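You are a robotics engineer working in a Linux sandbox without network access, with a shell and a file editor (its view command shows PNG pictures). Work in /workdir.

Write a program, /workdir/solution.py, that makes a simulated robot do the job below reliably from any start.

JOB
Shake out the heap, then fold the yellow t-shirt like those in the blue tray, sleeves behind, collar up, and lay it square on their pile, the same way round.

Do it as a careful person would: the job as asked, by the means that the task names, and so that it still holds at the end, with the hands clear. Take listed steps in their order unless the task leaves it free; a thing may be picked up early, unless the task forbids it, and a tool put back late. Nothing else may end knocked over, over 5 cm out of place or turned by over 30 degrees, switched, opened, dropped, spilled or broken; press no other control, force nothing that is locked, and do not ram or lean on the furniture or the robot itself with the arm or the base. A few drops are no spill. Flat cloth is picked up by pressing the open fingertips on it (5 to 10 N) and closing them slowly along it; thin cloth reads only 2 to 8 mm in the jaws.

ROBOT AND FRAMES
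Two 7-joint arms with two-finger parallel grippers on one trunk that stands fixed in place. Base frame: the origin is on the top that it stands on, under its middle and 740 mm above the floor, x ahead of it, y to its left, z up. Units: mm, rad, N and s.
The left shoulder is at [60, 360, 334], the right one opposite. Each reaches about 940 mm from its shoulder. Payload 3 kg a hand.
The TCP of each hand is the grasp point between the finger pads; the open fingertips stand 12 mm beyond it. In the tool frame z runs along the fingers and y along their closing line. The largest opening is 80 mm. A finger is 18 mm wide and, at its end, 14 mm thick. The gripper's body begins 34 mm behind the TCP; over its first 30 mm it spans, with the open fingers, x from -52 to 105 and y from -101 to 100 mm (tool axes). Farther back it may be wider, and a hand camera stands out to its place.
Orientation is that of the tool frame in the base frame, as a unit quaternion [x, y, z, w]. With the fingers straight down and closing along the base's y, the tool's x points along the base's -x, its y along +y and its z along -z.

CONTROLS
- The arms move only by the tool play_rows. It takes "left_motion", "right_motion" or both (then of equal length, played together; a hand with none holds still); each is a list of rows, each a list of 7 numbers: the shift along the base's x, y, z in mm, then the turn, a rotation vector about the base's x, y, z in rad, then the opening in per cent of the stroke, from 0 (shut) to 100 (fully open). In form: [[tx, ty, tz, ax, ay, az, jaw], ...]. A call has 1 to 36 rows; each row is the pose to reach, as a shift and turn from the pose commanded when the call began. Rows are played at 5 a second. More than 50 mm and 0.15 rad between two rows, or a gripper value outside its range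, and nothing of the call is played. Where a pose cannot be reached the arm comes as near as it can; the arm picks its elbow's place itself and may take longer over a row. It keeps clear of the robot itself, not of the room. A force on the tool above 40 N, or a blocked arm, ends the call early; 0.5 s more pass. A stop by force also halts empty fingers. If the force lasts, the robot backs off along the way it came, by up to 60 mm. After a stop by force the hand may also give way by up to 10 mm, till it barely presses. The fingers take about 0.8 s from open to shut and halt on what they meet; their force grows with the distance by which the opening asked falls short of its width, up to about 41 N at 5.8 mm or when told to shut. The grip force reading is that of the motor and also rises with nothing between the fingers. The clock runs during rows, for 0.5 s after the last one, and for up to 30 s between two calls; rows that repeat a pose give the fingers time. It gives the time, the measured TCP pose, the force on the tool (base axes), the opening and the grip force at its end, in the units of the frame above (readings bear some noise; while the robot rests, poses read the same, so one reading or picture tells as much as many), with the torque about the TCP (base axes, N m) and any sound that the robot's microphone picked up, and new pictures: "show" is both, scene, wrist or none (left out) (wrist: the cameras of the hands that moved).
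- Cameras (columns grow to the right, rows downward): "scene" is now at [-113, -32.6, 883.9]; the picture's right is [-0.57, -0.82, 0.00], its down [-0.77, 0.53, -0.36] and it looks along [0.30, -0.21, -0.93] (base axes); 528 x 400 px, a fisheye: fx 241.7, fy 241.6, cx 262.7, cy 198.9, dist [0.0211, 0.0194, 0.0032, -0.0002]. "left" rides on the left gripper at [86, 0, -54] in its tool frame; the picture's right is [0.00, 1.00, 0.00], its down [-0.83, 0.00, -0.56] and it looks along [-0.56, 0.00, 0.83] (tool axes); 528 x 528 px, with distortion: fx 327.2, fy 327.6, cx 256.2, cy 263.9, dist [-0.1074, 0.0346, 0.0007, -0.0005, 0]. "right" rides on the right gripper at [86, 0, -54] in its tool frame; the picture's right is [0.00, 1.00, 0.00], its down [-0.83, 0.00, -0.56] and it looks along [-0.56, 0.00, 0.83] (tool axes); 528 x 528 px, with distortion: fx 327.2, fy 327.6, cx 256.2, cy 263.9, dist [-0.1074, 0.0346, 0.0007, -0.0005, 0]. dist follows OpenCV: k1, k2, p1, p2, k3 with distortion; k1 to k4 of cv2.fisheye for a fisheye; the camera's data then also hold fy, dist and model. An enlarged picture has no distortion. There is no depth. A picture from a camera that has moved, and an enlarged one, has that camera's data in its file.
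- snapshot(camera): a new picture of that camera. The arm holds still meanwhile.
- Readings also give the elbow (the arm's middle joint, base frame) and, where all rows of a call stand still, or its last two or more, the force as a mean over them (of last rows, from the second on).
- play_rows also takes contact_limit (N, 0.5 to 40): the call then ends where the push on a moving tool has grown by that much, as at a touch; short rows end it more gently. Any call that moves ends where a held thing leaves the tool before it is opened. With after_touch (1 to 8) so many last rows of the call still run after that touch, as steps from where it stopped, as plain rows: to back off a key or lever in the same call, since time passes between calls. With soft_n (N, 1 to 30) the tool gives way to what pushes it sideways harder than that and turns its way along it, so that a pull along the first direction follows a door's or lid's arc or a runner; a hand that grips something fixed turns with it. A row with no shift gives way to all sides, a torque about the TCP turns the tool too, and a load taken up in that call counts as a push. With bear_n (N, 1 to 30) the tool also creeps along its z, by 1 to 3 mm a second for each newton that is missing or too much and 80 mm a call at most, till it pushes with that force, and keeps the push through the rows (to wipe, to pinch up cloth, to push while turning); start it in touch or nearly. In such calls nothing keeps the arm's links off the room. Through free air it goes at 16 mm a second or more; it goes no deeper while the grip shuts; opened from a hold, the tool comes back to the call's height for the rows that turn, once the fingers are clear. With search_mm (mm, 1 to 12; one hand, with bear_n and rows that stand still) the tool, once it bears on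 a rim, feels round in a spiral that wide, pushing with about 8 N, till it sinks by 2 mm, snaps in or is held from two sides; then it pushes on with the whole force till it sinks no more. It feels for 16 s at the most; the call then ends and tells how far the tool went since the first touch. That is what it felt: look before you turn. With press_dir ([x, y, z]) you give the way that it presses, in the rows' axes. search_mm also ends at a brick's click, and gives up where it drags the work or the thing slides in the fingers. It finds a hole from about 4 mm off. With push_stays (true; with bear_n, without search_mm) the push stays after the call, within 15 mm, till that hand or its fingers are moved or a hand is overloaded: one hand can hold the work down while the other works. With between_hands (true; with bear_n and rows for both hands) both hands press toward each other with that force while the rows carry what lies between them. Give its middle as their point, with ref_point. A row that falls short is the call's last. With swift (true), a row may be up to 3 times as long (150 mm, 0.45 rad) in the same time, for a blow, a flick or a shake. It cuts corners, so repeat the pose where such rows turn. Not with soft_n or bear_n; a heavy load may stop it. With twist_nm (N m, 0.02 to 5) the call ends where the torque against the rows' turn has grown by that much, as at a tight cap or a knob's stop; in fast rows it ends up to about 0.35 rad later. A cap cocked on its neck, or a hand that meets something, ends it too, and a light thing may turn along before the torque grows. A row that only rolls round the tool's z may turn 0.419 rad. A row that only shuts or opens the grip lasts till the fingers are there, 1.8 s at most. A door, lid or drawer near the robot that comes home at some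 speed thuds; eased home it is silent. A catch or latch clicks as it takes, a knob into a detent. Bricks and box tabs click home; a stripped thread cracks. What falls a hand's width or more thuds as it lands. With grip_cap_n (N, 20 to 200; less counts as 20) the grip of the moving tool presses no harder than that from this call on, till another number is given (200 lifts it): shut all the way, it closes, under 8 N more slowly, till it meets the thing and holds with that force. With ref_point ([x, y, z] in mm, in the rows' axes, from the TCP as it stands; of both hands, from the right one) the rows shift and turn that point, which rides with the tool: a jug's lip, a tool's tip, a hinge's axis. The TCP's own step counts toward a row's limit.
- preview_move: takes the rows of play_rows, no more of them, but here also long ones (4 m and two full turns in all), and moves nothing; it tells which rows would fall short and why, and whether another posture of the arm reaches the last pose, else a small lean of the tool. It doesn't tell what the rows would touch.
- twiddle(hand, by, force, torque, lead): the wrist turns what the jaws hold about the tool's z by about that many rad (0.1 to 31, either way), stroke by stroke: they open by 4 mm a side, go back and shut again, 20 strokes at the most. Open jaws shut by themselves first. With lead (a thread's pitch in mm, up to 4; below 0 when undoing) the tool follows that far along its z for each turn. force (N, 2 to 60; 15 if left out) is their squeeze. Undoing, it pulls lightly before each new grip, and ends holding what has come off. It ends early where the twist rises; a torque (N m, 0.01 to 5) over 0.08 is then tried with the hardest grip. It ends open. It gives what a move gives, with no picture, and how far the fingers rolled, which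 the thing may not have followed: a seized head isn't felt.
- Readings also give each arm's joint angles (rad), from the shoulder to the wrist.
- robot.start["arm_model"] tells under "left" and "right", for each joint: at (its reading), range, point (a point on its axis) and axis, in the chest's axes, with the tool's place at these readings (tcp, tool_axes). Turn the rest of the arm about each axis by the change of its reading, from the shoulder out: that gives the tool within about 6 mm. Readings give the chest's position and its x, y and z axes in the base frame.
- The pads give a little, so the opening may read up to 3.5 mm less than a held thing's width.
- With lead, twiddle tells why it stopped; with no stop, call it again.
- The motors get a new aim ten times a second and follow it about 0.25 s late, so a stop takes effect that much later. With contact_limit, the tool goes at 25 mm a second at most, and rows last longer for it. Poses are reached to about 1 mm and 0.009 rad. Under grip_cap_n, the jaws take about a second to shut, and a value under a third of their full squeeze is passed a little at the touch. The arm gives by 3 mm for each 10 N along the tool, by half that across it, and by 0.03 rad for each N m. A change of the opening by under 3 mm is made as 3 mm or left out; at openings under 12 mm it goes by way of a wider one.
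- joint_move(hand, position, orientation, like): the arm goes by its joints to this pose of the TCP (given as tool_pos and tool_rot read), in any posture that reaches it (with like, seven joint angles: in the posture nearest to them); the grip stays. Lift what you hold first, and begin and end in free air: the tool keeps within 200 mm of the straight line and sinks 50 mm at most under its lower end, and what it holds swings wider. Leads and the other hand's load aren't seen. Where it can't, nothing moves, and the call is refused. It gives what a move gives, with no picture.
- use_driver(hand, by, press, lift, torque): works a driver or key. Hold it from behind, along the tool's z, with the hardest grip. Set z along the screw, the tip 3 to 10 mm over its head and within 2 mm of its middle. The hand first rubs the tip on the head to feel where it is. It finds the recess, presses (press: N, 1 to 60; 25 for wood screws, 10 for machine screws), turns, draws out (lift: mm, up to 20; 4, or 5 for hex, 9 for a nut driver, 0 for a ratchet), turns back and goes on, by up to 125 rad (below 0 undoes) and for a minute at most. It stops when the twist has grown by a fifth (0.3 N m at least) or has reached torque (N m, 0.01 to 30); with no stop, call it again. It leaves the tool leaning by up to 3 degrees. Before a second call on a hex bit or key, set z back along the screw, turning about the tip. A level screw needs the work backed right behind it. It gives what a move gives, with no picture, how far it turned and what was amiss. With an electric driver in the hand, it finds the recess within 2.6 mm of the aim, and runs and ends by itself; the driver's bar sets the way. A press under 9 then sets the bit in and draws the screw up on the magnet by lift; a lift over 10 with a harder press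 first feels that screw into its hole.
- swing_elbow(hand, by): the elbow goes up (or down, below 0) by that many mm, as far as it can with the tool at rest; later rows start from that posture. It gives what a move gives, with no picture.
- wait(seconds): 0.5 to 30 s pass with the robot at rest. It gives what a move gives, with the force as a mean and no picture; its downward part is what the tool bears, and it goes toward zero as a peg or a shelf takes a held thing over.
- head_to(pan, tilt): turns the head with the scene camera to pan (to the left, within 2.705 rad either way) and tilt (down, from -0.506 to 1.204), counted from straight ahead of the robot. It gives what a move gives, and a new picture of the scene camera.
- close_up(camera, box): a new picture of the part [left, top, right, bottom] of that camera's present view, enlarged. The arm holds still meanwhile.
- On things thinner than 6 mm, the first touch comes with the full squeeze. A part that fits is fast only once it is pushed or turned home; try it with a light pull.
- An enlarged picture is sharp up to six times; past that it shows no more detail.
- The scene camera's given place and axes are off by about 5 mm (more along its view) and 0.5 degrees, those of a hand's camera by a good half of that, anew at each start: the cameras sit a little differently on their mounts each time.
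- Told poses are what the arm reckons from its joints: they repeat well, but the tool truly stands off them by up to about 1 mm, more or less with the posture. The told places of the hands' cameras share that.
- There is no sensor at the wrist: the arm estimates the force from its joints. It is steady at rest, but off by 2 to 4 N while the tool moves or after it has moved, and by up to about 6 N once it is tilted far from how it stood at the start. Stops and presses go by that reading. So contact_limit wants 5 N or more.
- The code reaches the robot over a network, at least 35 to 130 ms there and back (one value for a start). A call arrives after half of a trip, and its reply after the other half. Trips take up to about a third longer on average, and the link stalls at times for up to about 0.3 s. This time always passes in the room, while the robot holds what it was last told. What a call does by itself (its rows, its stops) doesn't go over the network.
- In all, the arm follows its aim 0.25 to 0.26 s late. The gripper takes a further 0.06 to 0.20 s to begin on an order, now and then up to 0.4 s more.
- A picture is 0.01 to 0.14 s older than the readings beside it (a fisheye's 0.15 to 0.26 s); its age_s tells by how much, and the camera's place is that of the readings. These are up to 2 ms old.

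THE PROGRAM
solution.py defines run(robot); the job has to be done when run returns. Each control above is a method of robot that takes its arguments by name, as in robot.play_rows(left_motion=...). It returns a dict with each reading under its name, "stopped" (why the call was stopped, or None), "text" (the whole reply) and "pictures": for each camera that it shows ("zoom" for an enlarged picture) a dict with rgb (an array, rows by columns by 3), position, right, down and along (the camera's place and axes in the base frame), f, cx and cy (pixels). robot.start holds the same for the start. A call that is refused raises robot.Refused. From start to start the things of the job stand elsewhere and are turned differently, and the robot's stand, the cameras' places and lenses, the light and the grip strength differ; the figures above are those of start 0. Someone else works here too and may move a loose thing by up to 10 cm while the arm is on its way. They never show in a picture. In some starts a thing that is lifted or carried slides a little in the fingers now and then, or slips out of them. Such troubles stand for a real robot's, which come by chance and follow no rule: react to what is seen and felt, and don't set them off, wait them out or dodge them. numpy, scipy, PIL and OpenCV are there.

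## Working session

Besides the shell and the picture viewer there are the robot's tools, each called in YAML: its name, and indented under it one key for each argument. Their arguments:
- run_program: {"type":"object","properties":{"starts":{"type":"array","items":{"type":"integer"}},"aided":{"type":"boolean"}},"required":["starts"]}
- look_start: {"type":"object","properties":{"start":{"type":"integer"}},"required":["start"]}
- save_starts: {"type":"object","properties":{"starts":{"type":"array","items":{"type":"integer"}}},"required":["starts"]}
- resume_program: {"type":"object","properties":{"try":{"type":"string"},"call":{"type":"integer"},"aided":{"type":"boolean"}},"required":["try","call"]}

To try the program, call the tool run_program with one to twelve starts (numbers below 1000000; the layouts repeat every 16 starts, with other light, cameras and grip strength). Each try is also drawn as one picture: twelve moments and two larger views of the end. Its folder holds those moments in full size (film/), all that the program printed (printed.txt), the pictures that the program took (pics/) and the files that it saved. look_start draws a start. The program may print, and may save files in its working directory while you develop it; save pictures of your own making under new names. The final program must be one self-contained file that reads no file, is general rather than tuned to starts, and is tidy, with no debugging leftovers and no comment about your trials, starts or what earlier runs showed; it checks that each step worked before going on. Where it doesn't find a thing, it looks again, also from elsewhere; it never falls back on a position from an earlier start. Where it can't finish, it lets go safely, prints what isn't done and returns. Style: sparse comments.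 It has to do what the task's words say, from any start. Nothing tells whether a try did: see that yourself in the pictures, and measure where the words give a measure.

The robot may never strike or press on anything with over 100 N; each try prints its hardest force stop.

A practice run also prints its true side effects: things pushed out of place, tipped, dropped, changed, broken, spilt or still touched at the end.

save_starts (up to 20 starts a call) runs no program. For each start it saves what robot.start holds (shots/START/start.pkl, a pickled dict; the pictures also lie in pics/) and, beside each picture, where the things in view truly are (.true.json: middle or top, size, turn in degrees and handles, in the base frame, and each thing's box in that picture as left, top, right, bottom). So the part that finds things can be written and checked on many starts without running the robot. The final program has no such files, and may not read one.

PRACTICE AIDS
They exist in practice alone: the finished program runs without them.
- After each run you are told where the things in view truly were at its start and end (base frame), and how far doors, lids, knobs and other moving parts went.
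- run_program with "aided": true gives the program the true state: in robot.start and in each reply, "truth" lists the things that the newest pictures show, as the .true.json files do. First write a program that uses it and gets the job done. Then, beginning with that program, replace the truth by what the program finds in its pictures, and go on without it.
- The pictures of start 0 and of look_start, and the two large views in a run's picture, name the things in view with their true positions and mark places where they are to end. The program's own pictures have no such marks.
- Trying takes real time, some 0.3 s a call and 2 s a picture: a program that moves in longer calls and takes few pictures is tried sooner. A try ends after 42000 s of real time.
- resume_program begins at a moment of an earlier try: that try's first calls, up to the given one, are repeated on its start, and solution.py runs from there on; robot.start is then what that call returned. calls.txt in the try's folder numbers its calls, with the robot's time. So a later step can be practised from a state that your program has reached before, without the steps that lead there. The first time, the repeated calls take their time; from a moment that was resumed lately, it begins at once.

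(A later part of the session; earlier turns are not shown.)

```bash
cd /workdir; sed -n 340,660p src/c_job.py
```

```text
        """From corner to corner the shirt hangs open; laid down so, it shows a side or its hem."""
        self.shirt_at = None
        holder = self.take_up(blob, self.misses + len(self.lays))
        self.lays = []
        length = self.catch_tip(holder)
        for _ in range(3):
            holder = self.hand_over(holder, length)
            length = self.catch_tip(holder)
            note("length", round(length))  #DEV
            if length > 400:
                break
        half = (length + P["taut"]) / 2
        self.hold_out(half, [])
        s = SIDE[OTHER[holder]]
        outline = [(half, 0, 1), (-half, 0, 1), (0, -285, 2), (-138 * s, -305, 1), (205 * s, -126, 2), (-70 * s, -340, 0.3)]
        held = [((half, v), (-half, v)) for v in (0, -340)]
        pairs = [[((-half * s, -10), (-110 * s, -280))]]
        frame, leftward = choose_place(self.table, outline, held, pairs, (1, -1))
        self.lay(frame, leftward, half, 300)
        self.shirt_at = frame.world(0, -150)

    def hold_out(self, half, first):
        """Hold the shirt stretched between the hands."""
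        self.arms.move({h: [*[w[h] for w in first], at(HOLD + [0, half * SIDE[h], 0], (-90 * SIDE[h], -10, 0)), at()]
                        for h in HANDS}, BRISK)
        self.check_grip(*HANDS)

    def shake(self, along):
        places = {h: self.arms.aim[h][:3] for h in HANDS}
        strokes = ((45, 45), (-40, -15), (45, 45), (-40, -15), (0, 0), (0, 0))
        self.arms.move({h: [at(places[h] + vec(ahead * along, up)) for ahead, up in strokes] for h in HANDS}, 140.0)
        self.check_grip(*HANDS)
        peek(self, "held")  #DEV

    def lay(self, frame, leftward, half, depth):
        """Shake the hanging shirt and draw it onto the table so that it trails flat behind the hands."""
        ends = {h: frame.origin + half * SIDE[h] * leftward for h in HANDS}
        yaws = back_to_back(ends)

        def waypoint(hand, behind, z):
            place = vec(ends[hand] - behind * frame.along, z)
            return at(place, leaning(hand, place, yaws[hand], level=z < 100))

        self.arms.move({h: [waypoint(h, depth + 20, depth + 90)] for h in HANDS}, BRISK)
        self.shake(frame.along)
        self.arms.move({h: [waypoint(h, depth + 40, depth + 35), waypoint(h, depth - 40, depth - 35), waypoint(h, 0, 24)]
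                        for h in HANDS}, EASY)
        self.check_grip(*HANDS)
        self.release(HANDS, 44)
        self.free_fingers()

    def lift_edge(self, blob, points, outward):
        """Pinch two points of one edge and hold the shirt out by them; gives half their distance."""
        self.shirt_at = None
        edges = {h: points[k] for h, k in share_out(points).items()}
        yaws = back_to_back(edges)
        outward = direction(yaws["left"] + 90) * np.sign(direction(yaws["left"] + 90) @ outward)
        draw("edge", blob, None, points)  #DEV
        grips = self.pinch(edges, dict.fromkeys(HANDS, outward), yaws, thickness=4 if blob.area > OPEN_AREA else 8)
        half = np.linalg.norm(grips["left"] - grips["right"]) / 2 + 3
        above = {h: vec(g - 60 * outward, 230) for h, g in grips.items()}
        self.hold_out(half, [{h: at(p, leaning(h, p, yaws[h])) for h, p in above.items()}])
        return half

    def spread(self, half, held_at):
        """Lay the shirt face down where it can be folded; held_at is the place of the grips along the shirt."""
        by_hem = held_at < -SHIRT_LENGTH / 2
        depth = -held_at if by_hem else SHIRT_LENGTH + held_at
        chest = HOLD[2] - TIP - abs(MOTIF_AT - held_at)
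        picture = self.arms.enlarged(self.scene, vec(HOLD[:2], chest), 200)
        view = View.upright(picture, HOLD, (0, 1), 80, chest - 80, chest + 80)
        facing = np.sum(view.red | view.navy) * view.res**2 > 300
        note("face", int(np.sum(view.red | view.navy) * 4)); _save("face", picture["rgb"][:, :, ::-1])  #DEV

        def spot(u, v):
            return u, held_at - v if by_hem else v - held_at

        outline = [(*spot(s * u, v), weight) for s in (1, -1) for u, v, weight in
                   ((60, 10, 4), (130, -40, 1), (250, -105, 2), (205, -188, 1), (170, -426, 4), (160, -300, 1), (0, -426, 1))]
        outline += [(s * 100, -depth - 35, 0.2) for s in (1, -1)]
        held = [((half, v), (-half, v)) for v in (0, -depth - 37)]
        sides = [[(spot(s * 215, -120), spot(s * 135, -400)), (spot(-s * 25, -120), spot(s * 55, -400))] for s in (1, -1)]
        ends = [[(spot(75, v), spot(-75, v)) for v in (-35, -340)]]
        frame, leftward = choose_place(self.table, outline, held, sides + ends, (-1 if facing else 1,))
        self.lay(frame, leftward, half, depth)
        self.shirt_at = frame.world(*spot(0, -SHIRT_LENGTH / 2))

    def lay_by_shoulders(self, fit):
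        """Held by its shoulders, the shirt trails its hem flat."""
        half = self.lift_edge(fit.blob, [fit.edge_near(s * 145, -45) for s in (-1, 1)], fit.frame.along)
        self.spread(half, -70)

    def lay_by_corners(self, blob, corners, is_hem):
        """Held by its hem, the shirt trails collar and sleeves flat; held by a side, it comes to show its hem."""
        outward = -left_of(unit(corners[1] - corners[0]))
        half = self.lift_edge(blob, [blob.edge_from(blob.spot_near(c, 16), outward) for c in corners], outward)
        if is_hem:
            return self.spread(half, 28 - SHIRT_LENGTH)
        outline = [(s * (half + u), v, weight) for s in (1, -1) for u, v, weight in ((20, 20, 2), (60, -150, 1), (30, -310, 2), (0, -420, 0.3))]
        held = [((half, v), (-half, v)) for v in (0, -440)]
        pairs = [[((s * half, -10), (s * half, -290))] for s in (1, -1)]
        frame, leftward = choose_place(self.table, outline, held, pairs, (1, -1))
        self.lay(frame, leftward, half, 410)
        self.shirt_at = frame.world(0, -200)

    def open_up(self, blob):
        """Take the step that brings a loose shirt nearer to lying flat; once it does, begin to fold it."""
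        edges = straight_edges(blob) if blob.area > 42000 else []
        fit = None
        if blob.area > OPEN_AREA:
            box, _ = blob.box()
            guesses = [Frame(box.origin, box.angle + turn) for turn in range(0, 360, 90)]
            guesses = [Frame(g.world(0, SHIRT_LENGTH / 2), g.angle) for g in guesses]
            hems = [Frame((a + b) / 2, heading(b - a) + 90) for _, a, b in edges[:3]]
            fit = ShirtFit(blob, guesses + [Frame(h.world(0, SHIRT_LENGTH), h.angle) for h in hems])
        note("shirt area", int(blob.area), blob.shows_motif, fit and "match %.2f short %.0f sleeves %.0f" % (fit.match, fit.shortfalls.max(), fit.sleeves), ["%.1f/%d" % (c, np.linalg.norm(a - b)) for c, a, b in edges[:2]]); draw("state", blob, fit)  #DEV
        last = self.lays[-1] if self.lays else None
        if fit and last in ("hem", "shoulders") and not blob.shows_motif and self.misses < 2:
            ease = min(self.relays, 4)
            if fit.shortfalls.max() < 13 + 2 * ease and fit.sleeves > 190 - 10 * ease:
                return self.fold_side(fit, 1)
            self.relays += 1
        ranked = sorted(((cost + self.awkwardness(a, b), cost, a, b) for cost, a, b in edges), key=lambda e: e[0])
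        ranked = [edge[1:] for edge in ranked if edge[0] < 16][max(self.misses - 1, 0):]
        if not ranked or len(self.lays) >= 7:
            return self.shake_out(blob)
        cost, *corners = ranked[0]
        is_hem = cost < (4.5 if fit else 2.0)
        crisp = is_hem and np.linalg.norm(corners[0] - corners[1]) > 285
        if fit and fit.match > 0.45 and last == "hem" and (not crisp or self.lays[-2:] == ["hem"] * 2) and not self.misses:
            self.lay_by_shoulders(fit)
            self.lays.append("shoulders")
        else:
            self.lay_by_corners(blob, corners, is_hem)
            self.lays.append("hem" if is_hem else "side")
        note("laid", self.lays[-1])  #DEV

    def awkwardness(self, a, b):
        points = np.array([a, b])
        crowding = np.maximum(90 - self.table.from_pile(points), 0) / 20 + np.maximum(-self.table.room(points), 0) / 10
        return min(pair_cost(a, b), pair_cost(b, a)) / 2500 + crowding.sum()

    # Folding

    def turn_over(self, points, outward, creases, heights, sweep, slides=(0,), **grip):
        """Fold two edge points over creases that lie that far along outward, and let go at those heights.

        Where the hands would end too near the robot, the cloth is first drawn outward by one of the slides.
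        """
        points = np.array(points)
        mirrored = points - 2 * (points @ outward - creases)[:, None] * outward
        slide = min(slides, key=lambda d: 3 * d + min(sum(pair_cost(*(p + d * outward)[::k]) for p in (points, mirrored)) for k in (1, -1)))
        share = share_out(points, mirrored + slide * outward)
        edges = {h: points[k] for h, k in share.items()}
        apart = left_of(outward) * np.sign(left_of(outward) @ (edges["left"] - edges["right"]))
        yaws = back_to_back({"left": apart, "right": -apart})
        grips = self.pinch(edges, dict.fromkeys(HANDS, outward), yaws, **grip)
        paths = {}
        for hand, grip in grips.items():
            crease, height = creases[share[hand]], heights[share[hand]]
            arm = max(grip @ outward - crease, 15)
            hinge = grip - (grip @ outward - crease - slide) * outward
            top = max(0.65 * arm, 26) + TIP + 4
            arc = [(0.75 * arm, 0.7 * top + 5), (0, top), (-0.75 * arm, max(0.7 * top + 5, height + 3)), (-arm, height)]
            paths[hand] = []
            for along, z in [(arm - 3, 45)] * (slide > 0) + arc:
                place = vec(hinge + along * outward, z)
                paths[hand].append(at(place, leaning(hand, place, yaws[hand], level=along > 0), rows=2))
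        self.arms.move(paths, EASY)
        note("slide", slide)  #DEV
        self.check_grip(*HANDS)
        self.release(HANDS, 40, -sweep * outward)
        return slide

    def fold_side(self, fit, side):
        """Fold one side with its sleeve over the back."""
        frame, blob = fit.frame, fit.blob
        self.frame, self.shirt_at = frame, frame.world(0, -SHIRT_LENGTH / 2)
        outward = side * frame.across
        points = [blob.edge_from(blob.spot_near(frame.world(side * u, v), 17), outward) for u, v in ((420, -85), (260, -520))]
        draw("side", blob, fit, points)  #DEV
        crease = frame.origin @ outward + self.pile_size[0] / 2
        self.turn_over(points, outward, [crease - P["in_sleeve"], crease - P["in_hem"]], [23 if side > 0 else 28, 22], 25)
        self.stage = "half" if side > 0 else "strip"

    def fold_second_side(self, blob):
        fit = ShirtFit(blob, [self.frame])
        u, v = fit.outline.T
        folded = u[(blob.normals @ fit.frame.across > 0.7) & (u > 0)] - self.pile_size[0] / 2
        intact = fit.shortfalls[SHIRT[:, 0] < 60].max()
        note("half", folded.min().round(), np.median(folded).round(), folded.max().round(), "intact", intact.round(), "v", v.min().round(), v.max().round(), fit.frame.origin.round() - self.frame.origin.round(), round(wrap(fit.frame.angle - self.frame.angle)))  #DEV
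        if not len(folded) or np.median(folded) < -24 or folded.max() > 22 or intact > 28:
            draw("badhalf", blob, fit)  #DEV
            return False
        self.fold_side(fit, -1)
        return True

    def fold_across(self, strip):
        """Fold the collar end over onto the hem end."""
        width, length = self.pile_size
        frame, size = strip.box(self.frame.angle)
        points = [strip.edge_from(frame.world(s * (width / 2 - 24), 0), frame.along) for s in (-1, 1)]
        note("strip", size.round(), round(strip.area / size.prod(), 2)); profile(strip, self.frame); draw("strip", strip, marks=points)  #DEV
        if abs(size[0] - width) > 24 or abs(size[1] - SHIRT_LENGTH) > 36 or strip.area < 0.82 * size.prod():
            return False
        crease = frame.world(0, size[1] / 2 - length - P["cin"]) @ frame.along
        slide = self.turn_over(points, frame.along, [crease] * 2, [32] * 2, 25, range(0, 141, 20), over=8, tilt=8, thickness=7)
        self.frame = Frame(frame.world(0, slide - 110), frame.angle + 180)
        self.shirt_at, self.stage = self.frame.origin, "parcel"
        return True

    # Stacking

    def stack(self, parcel):
        """Take the folded shirt by the middle of its fold and draw it onto the pile from the collar end."""
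        hand, pile = self.pile_hand, self.pile
        if not parcel.shows_motif:
            return False
        frame, size = parcel.box(heading(parcel.porthole() - parcel.motif.mean(0)))
        note("parcel", size.round(), round(parcel.area / size.prod(), 2), frame.local(parcel.porthole()).round(), round(wrap(frame.angle - self.frame.angle))); draw("parcel", parcel)  #DEV
        if np.any(np.abs(size - self.pile_size + [0, 8]) > [24, 32]) or parcel.area < 0.8 * size.prod() or abs(frame.local(parcel.porthole())[0]) > 20:
            return False
        edge = parcel.edge_from(frame.origin, -frame.along)
        target = pile.world(0, PARCEL_GRIP - self.pile_size[1] / 2 - P["kv"])
        choices = []
        for yaw in frame.angle + np.array([90, -90]):
            (pick,), (cost,) = self.free_yaws(hand, edge, [yaw])
            (put,), (more,) = self.free_yaws(hand, target, [yaw + pile.angle - frame.angle])
            choices.append((cost + more + 0.1 * abs(put - pick), pick, put))
        _, pick, put = min(choices)
        note("carry", int(_), edge.round(), target.round(), int(pick), int(put))  #DEV
        grip = self.pinch({hand: edge}, {hand: -frame.along}, {hand: pick}, PARCEL_GRIP + 3, 3, 18, 12)[hand]
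        self.shirt_at, self.stage = None, "stacked"
        self.carry(Frame(grip, frame.angle), pick, Frame(target, pile.angle), put)
        return True

    def carry(self, source, pick, target, put):
        """Trailing over the top ahead of the tray opens the pleat that hanging from one hand makes."""
        arms, hand, top = self.arms, self.pile_hand, self.pile_top
        depth = self.pile_size[1] - PARCEL_GRIP - 10

        def waypoint(frame, behind, z):
            place = vec(frame.world(0, behind), z)
            return at(place, leaning(hand, place, pick if frame is source else put, level=z < top + 70))

        high = top + depth + 60
        start = depth + max(range(80, 141, 10), key=lambda d: d + 2 * min(radius(hand, target.world(0, depth + d)), 305))
        arms.move({hand: [waypoint(source, 0.1 * depth, 0.4 * depth + TIP)]}, 30.0)
        arms.move({hand: [waypoint(source, 0.55 * depth, depth + TIP), waypoint(source, 0.7 * depth, high + 20),
                          waypoint(target, start, high)]}, EASY)
        self.check_grip(hand)
        arms.move({hand: [waypoint(target, start, depth + 35), waypoint(target, start - 45, depth - 10),
                          waypoint(target, depth + 10, top + 84), waypoint(target, 100, top + 84),
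                          waypoint(target, 18, top + 65), waypoint(target, 0, top + 35)]}, 30.0)
        self.check_grip(hand)
        opened = vec(target.world(0, -PARCEL_GRIP / 2), top + 35)
        arms.move({hand: [at(opened, jaw=PARCEL_GRIP + 13, rows=5), at(), at(hover(hand, opened, top + 120))]}, EASY)

    def check_stack(self):
        blob = self.see_pile(self.pile.origin)
        if blob is not None:  #DEV
            q = self.pile.local(blob.lifted(blob.outline, self.pile_top + 10))  #DEV
            note("FINAL port", self.pile.local(blob.lifted(blob.porthole(), self.pile_top + 30)).round(), "box", q.min(0).round(), q.max(0).round(), truth_final())  #DEV
            draw("final", blob, marks=[self.pile.world(u * 94, v * 114) for u in (1, -1) for v in (1, -1)])  #DEV
        self.arms.move({h: [self.waiting(h)] for h in HANDS})
        peek(self, "final", point=vec(self.pile.origin, 40), half=170)  #DEV
        self.stage = "done"

    # The whole job

    def let_go(self):
        """Put down whatever is held, on the free top, and lift the hands clear."""
        arms = self.arms
        holding = [h for h in HANDS if arms.holds(h) and arms.place(h)[2] > 150]
        try:
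            if holding:
                holder, other = holding[0], OTHER[holding[0]]
                arms.move({other: [at(jaw=80)]})
                arms.move({other: [self.waiting(other)]})
                spot = self.table.roomiest(holder)
                arms.move({holder: [at(vec(spot, 560), (-60 * SIDE[holder], -20, 0)), at(vec(spot, 110), (-60 * SIDE[holder], 0, 0))]}, BRISK)
        except Setback as why:
            print("Could not put the shirt down:", why)
        for step in (lambda h: at(arms.place(h) + 4 * UP, jaw=50), lambda h: at(hover(h, arms.place(h), max(arms.place(h)[2], 200)))):
            for hand in HANDS:
                with suppress(Setback):
                    arms.move({hand: [step(hand)]})
        self.shirt_at = None

    def advance(self):
        """Look at the shirt and take the next step; one that is not as the last step should have left it is opened up again."""
        if self.table is None:
            self.survey()
        if self.stage == "stacked":
            return self.check_stack()
        if self.stage == "parcel":
            self.follow_pile()
        blob = self.see_shirt(*{"parcel": (450, 12), "strip": (620, 6)}.get(self.stage, ()))
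        step = {"half": self.fold_second_side, "strip": self.fold_across, "parcel": self.stack}.get(self.stage)
        if not (step and self.misses < 3 and step(blob)):
            if step:
                note("REJECTED", self.stage); rejected_hook(self)  #DEV
                self.stage, self.lays = "loose", ["fold"]
            self.open_up(blob)


def run(robot):
    job = Job(robot)
    for _ in range(40):
        try:
            job.advance()
            job.misses = 0
        except Setback as why:
            print("Trying again:", why)
            note("SETBACK", why); setback_hook(job)  #DEV
            job.misses += 1
            job.let_go()
        if job.stage == "done":
            return
    print("Not done: the shirt is not folded on the pile.")
```

```bash
cd /workdir; cat src/d_dev.py src/e_var.py; cat dev/build.sh dev/s.sh dev/r.sh; cat dev/mock.py; ls runs; nproc; free -g
```

```text
# ---- development harness ----
import os, time, traceback, pickle
_LOG = open("log.txt", "w"); _T0 = time.time(); _S = {"n": 0, "truth": None, "clock": 0, "calls": 0, "setbacks": 0}
class _Quit(Exception): pass
def note(*a): print("[%d %.0fs]" % (_S["calls"], _S["clock"]), *a, file=_LOG, flush=True)
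def _brief(t): return " ".join("%s=%s" % (k[:4], str(np.array(t[k]).astype(int).tolist()).replace(" ", "")) for k in ("centre", "corners", "own_corners", "neck", "top_z") if k in t)
def _save(tag, im):
    _S["n"] += 1; cv2.imwrite("d%02d_%s.png" % (_S["n"], tag), im)
def draw(tag, blob, fit=None, marks=(), upright=False):
    if blob is None: return
    v = blob.view
    if not upright:
        c = (blob.outline.min(0) + blob.outline.max(0)) / 2; h = max(np.ptp(blob.outline, axis=0).max() / 2 + 30, 170)
        v = View.level(v.picture, c, (h, h), v.origin[2], h / 200)
    o = np.clip(v.rgb, 0, 255).astype(np.uint8)[:, :, ::-1].copy(); o[~v.seen] //= 2
    px = lambda q: tuple(((q - v.low) / v.res).astype(int).tolist())
    for q in blob.outline[::3]: cv2.circle(o, px(q), 0, (255, 255, 255), -1)
    if fit is not None:
        for q, m in zip(fit.frame.world(SHIRT[:, :1], SHIRT[:, 1:]), 1.0 * (fit.shortfalls < 13)): cv2.circle(o, px(q), 1, (0, int(255 * m), int(255 * (1 - m))), -1)
    for q in marks: cv2.circle(o, px(q), 3, (255, 0, 255), -1)
    _save(tag, np.ascontiguousarray(o[::-1] if upright else np.rot90(o)[:, ::-1]))
    t = _S["truth"] or {}
    note("draw", _S["n"], tag, _brief(t))
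def peek(job, tag, camera=None, point=None, half=300):
    a = job.arms
    if camera: _save(tag, a.picture(camera)["rgb"][:, :, ::-1]); return
    if point is None:
        hs = [h for h in HANDS if a.aim[h][6] == 0] or HANDS
        point = np.mean([a.place(h) for h in hs], 0); point[2] = max(point[2] - 120, 0)
    _save(tag, a.enlarged(job.scene, point, half)["rgb"][:, :, ::-1])
    t = _S["truth"] or {}
    note("peek", _S["n"], tag, _brief(t), _S.get("pile"))
def profile(blob, frame):
    q = frame.local(blob.outline)
    note("profile", [(int(b[:, 0].min()), int(b[:, 0].max())) for b in (q[np.abs(q[:, 1] - v) < 12] for v in (-40, -100, -170, -240, -310, -390)) if len(b)], "v", int(q[:, 1].min()), int(q[:, 1].max()))
def keep(tag, picture):
    p = dict(picture); p["rgb"] = cv2.imencode(".jpg", np.asarray(p["rgb"]), [1, 93])[1]
    pickle.dump(p, open("k%03d_%s.pkl" % (_S["calls"], tag), "wb"))
def _top():
    p = [q for q in _S.get("pile") or [] if q[2] > 28]
    return Frame(p[0][:2], p[0][3] + 90) if p else None
def truth_pile(frame):
    t = _top(); return t and ("err", t.local(frame.origin).round(), round(wrap(frame.angle - t.angle), 1))
def truth_final():
    t, s = _top(), _S["truth"]
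    return t and s and ("TRUE centre %s corners %s neck %s top %s piles %s" % (t.local(np.array(s["centre"][:2])).round(), t.local(np.array(s["corners"])[:, :2]).astype(int).tolist(), t.local(np.array(s["neck"][:2])).round(), s["top_z"], _S["pile"]))
def rejected_hook(job):
    _S["rejects"] = _S.get("rejects", 0) + 1
    if _S["rejects"] > LIMITS["rejects"]: raise _Quit()
def setback_hook(job):
    _S["setbacks"] += 1
    if job.scene is not None: peek(job, "setback", half=400)
    if _S["setbacks"] > LIMITS["setbacks"]: raise _Quit()
def _elbow(h, r):
    e = (np.array(r[h + "_elbow"][:2]) - SHOULDER[h]) * [1, SIDE[h]]
    return "(%d,%d)" % ((e[1] - e[0]) / 2**.5, e[1])
class _Proxy:
    def __init__(s, robot): s.r = robot; s.start = robot.start; s.Refused = robot.Refused; s.see(robot.start)
    def see(s, r):
        for t in r.get("truth") or []:
            if t["name"] == "yellow t-shirt": _S["truth"] = t
        _S["pile"] = [(*map(int, t["centre"]), int(t["yaw"])) for t in r.get("truth") or [] if "yaw" in t and t["name"] != "yellow t-shirt"] or _S.get("pile")
        _S["clock"] = r.get("clock", _S["clock"])
    def __getattr__(s, name):
        def f(**k):
            if _S["clock"] > LIMITS["clock"] or time.time() - _T0 > LIMITS["real"]: raise _Quit()
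            try: r = getattr(s.r, name)(**k)
            except s.Refused as e: note("REFUSED", name, e); raise
            _S["calls"] += 1; s.see(r)
            extra = [l for l in r.get("text", "").split("\n") if l and not l.startswith(("left_", "right_", "clock", "chest", "head pan", "left joints", "right joints", "pictures", "truth", "stops so far", "taken", "stopped in")) and "times; it has" not in l]
            extra = [l for l in extra if not l.startswith(("played", "every row"))]
            if extra or r.get("stopped"): note("  TEXT", name, r.get("stopped"), " | ".join(extra)[:400])
            if name in ("play_rows", "joint_move", "swing_elbow"):
                note("  mv %.0f" % (time.time() - _T0), *["%s %s F%s g%.1f q%s e%s" % (h[0], np.round(r[h + "_tool_pos"]).astype(int).tolist(), np.round(r[h + "_ft_force"]).astype(int).tolist(), r[h + "_finger_gap"], np.round(r[h + "_joint angles"], 1).tolist(), _elbow(h, r)) for h in HANDS if h + "_motion" in k or k.get("hand") == h])
            return r
        return f
_run = run
def run(robot):
    try: start = int(os.getcwd().split("start")[-1].split("_")[0])
    except ValueError: start = -1
    number = int(os.path.basename(os.getcwd())[:3]) if os.path.basename(os.getcwd())[:3].isdigit() else 0
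    v = VARIANTS.get("run%d" % number, VARIANTS.get(start, {})); P.update(v); note("start", start, v, time.strftime("%H:%M:%S"))
    try: globals().get("dev_main", _run)(_Proxy(robot)); note("END")
    except _Quit: note("QUIT"); print("quit")
    except Exception: note(traceback.format_exc()); print("EXC")
LIMITS = dict(setbacks=3, rejects=1, clock=280, real=7800)
VARIANTS = {}
def _job(robot, name):
    job = Job(robot); f = "/workdir/dev/state_%s.pkl" % name
    if os.path.exists(f):
        d = pickle.load(open(f, "rb"))
        job.scene, job.pile, job.pile_size, job.pile_top, job.pile_hand = d["scene"], Frame(*d["pile"]), d["size"], d["top"], d["hand"]
        job.table = Table.__new__(Table); job.table.tray, job.table.edges = job.pile, d["edges"]
        job.shirt_at = np.array(_S["truth"]["middle"][:2]) if _S["truth"] and "middle" in _S["truth"] else np.array([430.0, 20])
    else:
        job.survey()
        try: pickle.dump(dict(scene=job.scene, pile=(job.pile.origin, job.pile.angle), size=job.pile_size, top=job.pile_top, hand=job.pile_hand, edges=job.table.edges), open(f, "wb"))
        except OSError as e: note("no save", e)
    for h in HANDS:
        if job.arms.gap(h) < 25: job.arms.aim[h][6] = 0
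    return job
#!/bin/sh
cd /workdir
if [ "$1" = final ]; then cat src/a_see.py src/b_move.py src/c_job.py | grep -v '#DEV$' > solution.py
else cat src/a_see.py src/b_move.py src/c_job.py src/d_dev.py src/e_var.py > solution.py; fi
python3 -m py_compile solution.py && wc -l solution.py
#!/bin/sh
for d in "$@"; do echo "== $d"; grep -v ' mv \| draw \| peek \| tip \| start \| TEXT play_rows stopped\|TEXT play_rows None [lr][a-z]* hand: *$' /workdir/runs/$d/log.txt | sed 's/shirt area/A/; s/SETBACK/SB/; s/the force on the tool passed.*/FORCE/' | cut -c1-130 | tr '\n' ' '; echo; done
#!/bin/sh
# r.sh run cols height [grep -v pattern]: compact log + montage
cd /workdir; dev/s.sh $1; cd runs/$1; python3 ../../dev/mont.py ../../view/m.png $2 $3 $(ls d*.png | grep -v "${4:-xxx}")
import sys,os,pickle,json,glob,numpy as np,cv2,importlib.util,time
sys.path.insert(0,'/workdir/dev')
from kin import Arm
from scipy.spatial.transform import Rotation as Rot
st=int(sys.argv[1]); L=st%16; face=int(sys.argv[2]) if len(sys.argv)>2 else 1
d=f'/tmp/mock/m_start{st}'; os.system(f'rm -rf {d}'); os.makedirs(d); os.chdir(d)
sp=importlib.util.spec_from_file_location('S','/workdir/solution.py'); S=importlib.util.module_from_spec(sp); sp.loader.exec_module(S)
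LAY={0:(550,160,47,271,30,500),1:(479,-511,-43,397,-196,550),2:(747,453,47,454,375,480),3:(410,-444,-44,345,-93,534),4:(406,-439,-46,334,-119,542),5:(815,385,47,490,325,490),6:(820,360,47,515,283,490),7:(489,753,91,322,470,710),8:(420,-425,-41,330,-91,534),9:(815,415,47,519,374,490),10:(509,543,93,364,270,710),11:(392,-452,-44,345,-105,534),12:(354,-483,-43,362,-110,534),13:(525,535,89,348,249,726),14:(421,648,93,377,376,720),15:(531,117,42,189,78,475)}[L]
F=S.Frame(LAY[:2],LAY[2]+90)
def rect(F,w,l,z): return np.array([S.vec(F.world(u*w/2,v*l/2),z) for u,v in((1,1),(1,-1),(-1,-1),(-1,1))])
TPL=np.vstack([S.HALF_SHIRT,S.HALF_SHIRT[-2:0:-1]*[-1,1]]); ROC=np.array([(0,-102),(15,-130),(30,-202),(-30,-202),(-15,-130)],float)
Y,N=(200,160,50),(60,65,100)
def lift(P,z=3): return np.c_[P,np.full(len(P),z)]
def fold(polys,p,n):
    out=[]
    for P in polys:
        Q=S.resample(P,4)[0]; s=(Q-p)@n
        if (s<0).sum()>2: out.append(Q-np.maximum(s,0)[:,None]*n*1.0 if 0 else Q[s<=0])
        if (s>0).sum()>2: out.append((Q-2*s[:,None]*n)[s>0])
    return out
class R:
    class Refused(Exception): pass
    def __init__(s):
        s.s0=pickle.load(open(f'/workdir/shots/{L}/start.pkl','rb')); s.arm={h:Arm(h) for h in S.HANDS}
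        s.p={h:np.array(s.s0[h+'_tool_pos']) for h in S.HANDS}; s.R={h:Rot.from_quat(s.s0[h+'_tool_rot']) for h in S.HANDS}; s.j=dict(left=100,right=100)
        for h in S.HANDS: s.arm[h].q=np.array(s.s0[h+'_joint angles'])
        s.t=0; s.pan=0; s.state='heap'; s.polys=[]; s.motif=None; s.held={}; s.L=385; s.start=s.read(); s.worst={}
    def read(s,**k):
        r=dict(stopped=None,text='',clock=s.t,pictures={},**k)
        for h in S.HANDS: r.update({h+'_elbow':s.arm[h].fk(s.arm[h].q)[2][3].tolist(),h+'_tool_pos':s.p[h].tolist(),h+'_tool_rot':s.R[h].as_quat().tolist(),h+'_finger_gap':max(s.j[h]*.8,3.),h+'_ft_force':[0,0,0],h+'_joint angles':s.arm[h].q.tolist()})
        return r
    def preview_move(s,**k): r=s.read(); r['text']='every row is in reach'; return r
    def play_rows(s,swift=False,bear_n=0,press_dir=0,**k):
        M={h:np.array(k[h+'_motion']) for h in S.HANDS if h+'_motion' in k}; n=len(next(iter(M.values()))); assert 1<=n<=36
        p0,R0=dict(s.p),dict(s.R); lim=3 if swift else 1; prev=dict(s.p)
        for i in range(n):
            for h,m in M.items():
                assert len(m)==n
                p=p0[h]+m[i,:3]; Rr=Rot.from_rotvec(m[i,3:6])*R0[h]
                assert np.linalg.norm(p-s.p[h])<=50*lim and (Rr*s.R[h].inv()).magnitude()<=.15*lim,(h,i,p-s.p[h],(Rr*s.R[h].inv()).magnitude())
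                e,mg=s.arm[h].move(p,Rr.as_matrix(),False)
                if e>3 or mg<0.05: s.worst[(S._S['calls']+1,h)]=(p.round().tolist(),round(e),round(mg,2),s.arm[h].q.round(1).tolist())
                s.p[h],s.R[h]=p,Rr; el=(s.arm[h].fk(s.arm[h].q)[2][3][:2]-S.SHOULDER[h])*[1,S.SIDE[h]]; w=(el[1]-el[0])/2**.5
                if w>85: s.worst[(S._S['calls']+1,h,'elbow')]=(p.round().tolist(),round(w))
            closed=[h for h,m in M.items() if m[i,6]==0 and s.j[h]>0]; opened=[h for h,m in M.items() if m[i,6]>0 and s.j[h]==0]
            for h,m in M.items(): s.j[h]=m[i,6]
            if closed: s.close(closed)
            if opened: s.open(opened)
            elif len(s.held)==2 and s.p['left'][2]>150: s.high=(s.p['left']+s.p['right'])[:2]/2
        s.t+=0.6+0.22*n; return s.read()
    def close(s,hs):
        for h in hs: s.held[h]=s.p[h].copy()
        if s.state=='heap': s.state='hang'
        elif s.state=='hang': s.state='diag'; s.last=hs[0]
        elif s.state=='laid': s.state='side'
        elif s.state=='sidelaid': s.state='shoulders'
    def open(s,hs):
        l,r=s.p['left'][:2],s.p['right'][:2]; mid=(l+r)/2
        if s.state=='diag' and len(hs)==1: s.state='hang'; s.L=475
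        elif s.state in('diag','shoulders','side'):
            c=S.left_of(S.unit(l-r)); c=c*np.sign(c@(mid-s.high))
            if s.state=='diag':
                A,B=np.array([-150,-405.]),np.array([235,-115.]); e=S.unit(B-A); nrm=-S.left_of(e); w=S.unit(s.p[s.last][:2]-mid)
                T=lambda P:mid+((P-(A+B)/2)@e)[:,None]*w+((P-(A+B)/2)@nrm)[:,None]*c
                s.polys=[T(P) for P in fold([TPL],A+10*nrm,nrm)]; s.motif=T(ROC); s.state='laid'
            elif s.state=='side':
                w=S.unit(l-r)*face; f=S.Frame(mid-150*c+255*w,S.heading(w)); s.polys=[f.world(np.clip(TPL[:,:1],-190,190),np.minimum(TPL[:,1:],-60))]; s.motif=None; s.state='sidelaid'
            else:
                f=S.Frame(mid-398*c,S.heading(-c)); s.folds=0; s.polys=[f.world(TPL[:,:1],TPL[:,1:])]; s.motif=None; s.state='flat'; s.f=f
        elif s.state=='flat' and len(hs)==2:
            a,b=s.held['left'][:2],l; s.folds+=1; n=S.unit(a-b)
            if s.folds<3: n=s.f.across*np.sign(s.f.across@n); s.polys=fold(s.polys,s.f.origin+90*n,n)
            else: g=S.Frame((l+r)/2+70*s.f.along,s.f.angle+180); s.polys=[rect(g,184,215,0)[:,:2]]; s.motif=g.world(ROC[:,:1],ROC[:,1:]+110)
        elif s.state=='flat': s.polys=[]
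        for h in hs: s.held.pop(h,None)
    def render(s,c,shape):
        im=np.full((*shape,3),(120,110,110),np.uint8); far=S.direction(LAY[2]+90) if LAY[2]<0 else -S.direction(LAY[2]+90)
        T=S.Frame(far*(LAY[5]-400),S.heading(far)); Pf=lambda P:F.world(P[:,:1],P[:,1:]+114)
        items=[(rect(T,2000,800,0),(200,160,120)),(rect(F,230,290,8),(90,165,195)),(rect(F,189,229,10),Y),(rect(F,189,229,46),Y),(lift(Pf(ROC),46),N),(lift(Pf([0,-145]+8*S.direction(np.arange(0,360,40.))),46),(230,230,220))]
        if s.state=='heap': items.append((lift(np.array(LAY[3:5])+100*S.direction(np.arange(0,360,20.)),40),Y))
        elif s.state=='hang':
            p=s.p[next(iter(s.held))]; a=S.vec(S.left_of(S.unit(p[:2]-c['position'][:2])),0); items.append((np.array([p,p+50*a-(s.L-80)*S.UP,p-s.L*S.UP+[15,-12,0],p-50*a-(s.L-80)*S.UP]),Y))
        elif s.state in('shoulders','diag','side'):
            l,r=s.p['left'],s.p['right']; items.append((np.array([l,r,r-360*S.UP,l-360*S.UP]),Y))
            if face<0: items.append(((l+r)/2+np.c_[ROC[:,0]*0,ROC[:,0],-410-ROC[:,1]],N))
        else:
            items+=[(lift(P),Y) for P in s.polys]
            if s.motif is not None: items+=[(lift(s.motif),N),(lift(0.3*s.motif[0]+0.35*(s.motif[1]+s.motif[4])*1.0+0.35*(s.motif[1]+s.motif[4]-2*s.motif[0])+6*S.direction(np.arange(0,360,40.))),(230,230,220))]
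        for P,col in items:
            Q=np.vstack([np.linspace(a,b,max(2,int(np.linalg.norm(a-b)/30))) for a,b in zip(P,np.roll(P,-1,0))]); U=S.project(c,Q); U=U[U[:,0]>-9e3]
            if len(U)>2: cv2.fillPoly(im,[np.round(U*8).astype(np.int32)],col,cv2.LINE_AA,3)
        return dict(c,rgb=im)
    def scene(s):
        al=np.r_[S.direction(np.degrees(s.pan))*np.cos(.95),-np.sin(.95)]; r=np.r_[-S.left_of(S.direction(np.degrees(s.pan))),0]
        return dict(s.s0['pictures']['scene'],position=np.array([-100,0,890.]),along=al,right=r,down=np.cross(al,r))
    def head_to(s,pan,tilt): s.pan=pan; s.t+=1.4; r=s.read(); r['pictures']['scene']=s.render(s.scene(),(400,528)); return r
    def snapshot(s,camera):
        r=s.read(); s.t+=.1
        if camera=='scene': r['pictures']['scene']=s.render(s.scene(),(400,528)); return r
        Q=s.R[camera]; c=dict(s.s0['pictures'][camera],position=s.p[camera]+Q.apply([86,0,-54]),right=Q.apply([0,1,0]),down=Q.apply([-.829,0,-.559]),along=Q.apply([-.559,0,.829]))
        r['pictures'][camera]=s.render(c,(528,528)); return r
    def close_up(s,camera,box):
        c=s.scene(); m=np.array([box[0]+box[2],box[1]+box[3]])/2-[c['cx'],c['cy']]; t=np.linalg.norm(m)/c['f']; m=S.unit(m)
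        al=np.cos(t)*c['along']+np.sin(t)*(m[0]*c['right']+m[1]*c['down']); rt=S.unit(np.cross(c['down'],al))
        z=dict(position=c['position'],along=al,right=rt,down=np.cross(al,rt),f=264/np.tan((box[2]-box[0])/2/c['f']),cx=264,cy=264)
        r=s.read(); r['pictures']['zoom']=s.render(z,(528,528)); return r
r=R(); S.LIMITS['real']=1e9; S.run(r)
log=open('log.txt').read()
print('==',st,face,'t=%.0f'%r.t,[l.split('] ',1)[-1] for l in log.split('\n') if any(k in l for k in(' place ','SETBACK','carry','END','QUIT','REJ','laid','top '))])
if 'Traceback' in log: print(log[log.index('Traceback'):][-900:])
for k,v in list(r.worst.items())[:4]: print('   IK',k,str(v).replace('np.float64',''))
003_start10
004_start0
004_start13
004_start3
004_start6
005_start10
005_start13
005_start14
005_start7
006_start7
007_start10
007_start13
007_start14
007_start23
007_start26
007_start29
007_start30
007_start7
008_start1
008_start10
008_start12
008_start13
008_start14
008_start2
008_start3
008_start4
008_start5
008_start7
008_start8
008_start9
009_start1
009_start11
009_start12
009_start3
009_start4
009_start8
010_start1
010_start10
010_start12
010_start13
010_start14
010_start2
010_start3
010_start4
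010_start5
010_start7
010_start8
010_start9
011_start12
012_start10
013_start12
014_start12
015_start12
016_start12
017_start12
018_start12
2
               total        used        free      shared  buff/cache   available
Mem:               3           0           3           0           0           3
Swap:              0           0           0
```

```bash
cd /workdir; sed -i 's/^r=R(); S.LIMITS/S.Job.snagged=lambda s,h:False\nr=R(); S.LIMITS/' dev/mock.py; dev/build.sh; time python3 dev/mock.py 5 -1; grep -v ' draw\| peek' /tmp/mock/m_start5/log.txt | cut -c1-230 | tail -30
```

```text
1312 solution.py
Trying again: the hands would meet
Trying again: the shirt was not found
Trying again: the shirt was not found
Trying again: the shirt was not found
quit
== 5 -1 t=176 ['top 47.6 rays 38', 'place [620. -20.] -40 cost 212', 'place [300. 200.] 140 cost 1821', 'laid side', 'place [240. -20.] -150 cost 8953', 'laid hem', 'SETBACK the hands would meet', 'SETBACK the shirt was not found', 'SETBACK the shirt was not found', 'SETBACK the shirt was not found', 'QUIT']
   IK (55, 'left') ([243.0, 153.0, 109.0], 0, (0.05), [0.5, -0.2, 0.4, 3.0, 0.1, 0.5, -0.2])
   IK (66, 'left', 'elbow') ([403.0, 219.0, 296.0], 91)
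[81 126s]   mv 5 l [520, 400, 380] F[0, 0, 0] g50.0 q[0.2, -0.3, -0.3, 2.3, -0.1, 1.2, -0.5] e(27,24) r [520, -400, 380] F[0, 0, 0] g50.0 q[0.2, -0.3, -0.3, 2.3, -0.1, 1.2, -0.5] e(27,24)
[83 128s]   mv 5 l [520, 400, 380] F[0, 0, 0] g50.0 q[0.2, -0.3, -0.3, 2.3, -0.1, 1.2, -0.5] e(26,24) r [520, -400, 380] F[0, 0, 0] g50.0 q[0.2, -0.3, -0.3, 2.3, -0.1, 1.2, -0.5] e(26,23)
[85 131s]   mv 5 l [520, 140, 380] F[0, 0, 0] g50.0 q[0.4, -0.1, 0.1, 2.1, 0.0, 1.2, -0.1] e(-34,-17) r [520, -140, 380] F[0, 0, 0] g50.0 q[0.4, -0.1, 0.1, 2.1, 0.0, 1.2, -0.1] e(-34,-18)
[87 133s]   mv 5 l [520, 400, 380] F[0, 0, 0] g50.0 q[0.1, -0.3, -0.2, 2.3, -0.1, 1.2, -0.6] e(23,19) r [520, -400, 380] F[0, 0, 0] g50.0 q[0.1, -0.3, -0.2, 2.3, -0.1, 1.2, -0.6] e(23,19)
[89 135s]   mv 5 l [520, 400, 380] F[0, 0, 0] g50.0 q[0.1, -0.3, -0.2, 2.3, -0.1, 1.2, -0.6] e(23,19) r [520, -400, 380] F[0, 0, 0] g50.0 q[0.1, -0.3, -0.2, 2.3, -0.1, 1.2, -0.6] e(23,19)
[91 138s]   mv 5 l [520, 140, 380] F[0, 0, 0] g50.0 q[0.3, -0.1, 0.1, 2.1, 0.0, 1.2, -0.1] e(-35,-19) r [520, -140, 380] F[0, 0, 0] g50.0 q[0.3, -0.1, 0.1, 2.1, 0.0, 1.2, -0.1] e(-35,-19)
[92 139s] SETBACK the shirt was not found
[94 140s]   mv 5 l [520, 140, 384] F[0, 0, 0] g50.0 q[0.3, -0.1, 0.1, 2.1, 0.0, 1.2, -0.1] e(-34,-19)
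[95 141s]   mv 5 r [520, -140, 384] F[0, 0, 0] g50.0 q[0.3, -0.1, 0.1, 2.1, 0.0, 1.2, -0.1] e(-34,-19)
[96 142s]   mv 5 l [520, 140, 384] F[0, 0, 0] g50.0 q[0.3, -0.1, 0.1, 2.1, 0.0, 1.2, -0.1] e(-34,-19)
[97 143s]   mv 5 r [520, -140, 384] F[0, 0, 0] g50.0 q[0.3, -0.1, 0.1, 2.1, 0.0, 1.2, -0.1] e(-34,-19)
[98 144s]   mv 5 l [520, 400, 380] F[0, 0, 0] g50.0 q[0.1, -0.3, -0.2, 2.3, -0.1, 1.2, -0.6] e(21,17) r [520, -400, 380] F[0, 0, 0] g50.0 q[0.1, -0.3, -0.2, 2.3, -0.1, 1.2, -0.6] e(21,17)
[100 146s]   mv 5 l [520, 400, 380] F[0, 0, 0] g50.0 q[0.1, -0.3, -0.2, 2.3, -0.1, 1.2, -0.6] e(21,17) r [520, -400, 380] F[0, 0, 0] g50.0 q[0.1, -0.3, -0.2, 2.3, -0.1, 1.2, -0.6] e(21,16)
[102 149s]   mv 5 l [520, 140, 380] F[0, 0, 0] g50.0 q[0.3, -0.1, 0.1, 2.1, 0.0, 1.2, -0.1] e(-35,-20) r [520, -140, 380] F[0, 0, 0] g50.0 q[0.3, -0.1, 0.1, 2.1, 0.0, 1.2, -0.1] e(-35,-20)
[104 152s]   mv 5 l [520, 400, 380] F[0, 0, 0] g50.0 q[0.1, -0.3, -0.2, 2.3, -0.1, 1.2, -0.6] e(20,15) r [520, -400, 380] F[0, 0, 0] g50.0 q[0.1, -0.3, -0.2, 2.3, -0.1, 1.2, -0.6] e(20,15)
[106 154s]   mv 5 l [520, 400, 380] F[0, 0, 0] g50.0 q[0.1, -0.3, -0.2, 2.3, -0.1, 1.2, -0.6] e(20,15) r [520, -400, 380] F[0, 0, 0] g50.0 q[0.1, -0.3, -0.2, 2.3, -0.1, 1.2, -0.6] e(20,15)
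[108 156s]   mv 5 l [520, 140, 380] F[0, 0, 0] g50.0 q[0.3, -0.1, 0.1, 2.1, 0.0, 1.2, -0.1] e(-35,-20) r [520, -140, 380] F[0, 0, 0] g50.0 q[0.3, -0.1, 0.1, 2.1, 0.0, 1.2, -0.1] e(-35,-21)
[109 158s] SETBACK the shirt was not found
[111 159s]   mv 5 l [520, 140, 384] F[0, 0, 0] g50.0 q[0.3, -0.1, 0.1, 2.1, 0.0, 1.2, -0.1] e(-35,-20)
[112 159s]   mv 5 r [520, -140, 384] F[0, 0, 0] g50.0 q[0.3, -0.1, 0.1, 2.1, 0.0, 1.2, -0.1] e(-35,-20)
[113 160s]   mv 5 l [520, 140, 384] F[0, 0, 0] g50.0 q[0.3, -0.1, 0.1, 2.1, 0.0, 1.2, -0.1] e(-34,-20)
[114 161s]   mv 5 r [520, -140, 384] F[0, 0, 0] g50.0 q[0.3, -0.1, 0.1, 2.1, 0.0, 1.2, -0.1] e(-34,-20)
[115 162s]   mv 5 l [520, 400, 380] F[0, 0, 0] g50.0 q[0.1, -0.3, -0.2, 2.3, -0.1, 1.2, -0.6] e(20,15) r [520, -400, 380] F[0, 0, 0] g50.0 q[0.1, -0.3, -0.2, 2.3, -0.1, 1.2, -0.6] e(20,15)
[117 165s]   mv 6 l [520, 400, 380] F[0, 0, 0] g50.0 q[0.1, -0.3, -0.2, 2.3, -0.1, 1.2, -0.6] e(19,14) r [520, -400, 380] F[0, 0, 0] g50.0 q[0.1, -0.3, -0.2, 2.3, -0.1, 1.2, -0.6] e(19,14)
[119 167s]   mv 6 l [520, 140, 380] F[0, 0, 0] g50.0 q[0.3, -0.1, 0.1, 2.1, 0.0, 1.2, -0.1] e(-35,-21) r [520, -140, 380] F[0, 0, 0] g50.0 q[0.3, -0.1, 0.1, 2.1, 0.0, 1.2, -0.1] e(-35,-21)
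[121 170s]   mv 6 l [520, 400, 380] F[0, 0, 0] g50.0 q[0.1, -0.3, -0.2, 2.3, -0.0, 1.2, -0.6] e(19,14) r [520, -400, 380] F[0, 0, 0] g50.0 q[0.1, -0.3, -0.2, 2.3, -0.1, 1.2, -0.6] e(19,14)
[123 172s]   mv 6 l [520, 400, 380] F[0, 0, 0] g50.0 q[0.1, -0.3, -0.2, 2.3, -0.0, 1.2, -0.6] e(19,13) r [520, -400, 380] F[0, 0, 0] g50.0 q[0.1, -0.3, -0.2, 2.3, -0.0, 1.2, -0.6] e(19,13)
[125 175s]   mv 6 l [520, 140, 380] F[0, 0, 0] g50.0 q[0.3, -0.1, 0.1, 2.1, 0.0, 1.2, -0.1] e(-35,-21) r [520, -140, 380] F[0, 0, 0] g50.0 q[0.3, -0.1, 0.1, 2.1, 0.0, 1.2, -0.1] e(-35,-21)
[126 176s] SETBACK the shirt was not found
[127 176s] QUIT
real	0m6.293s
user	0m6.114s
sys	0m0.320s
```

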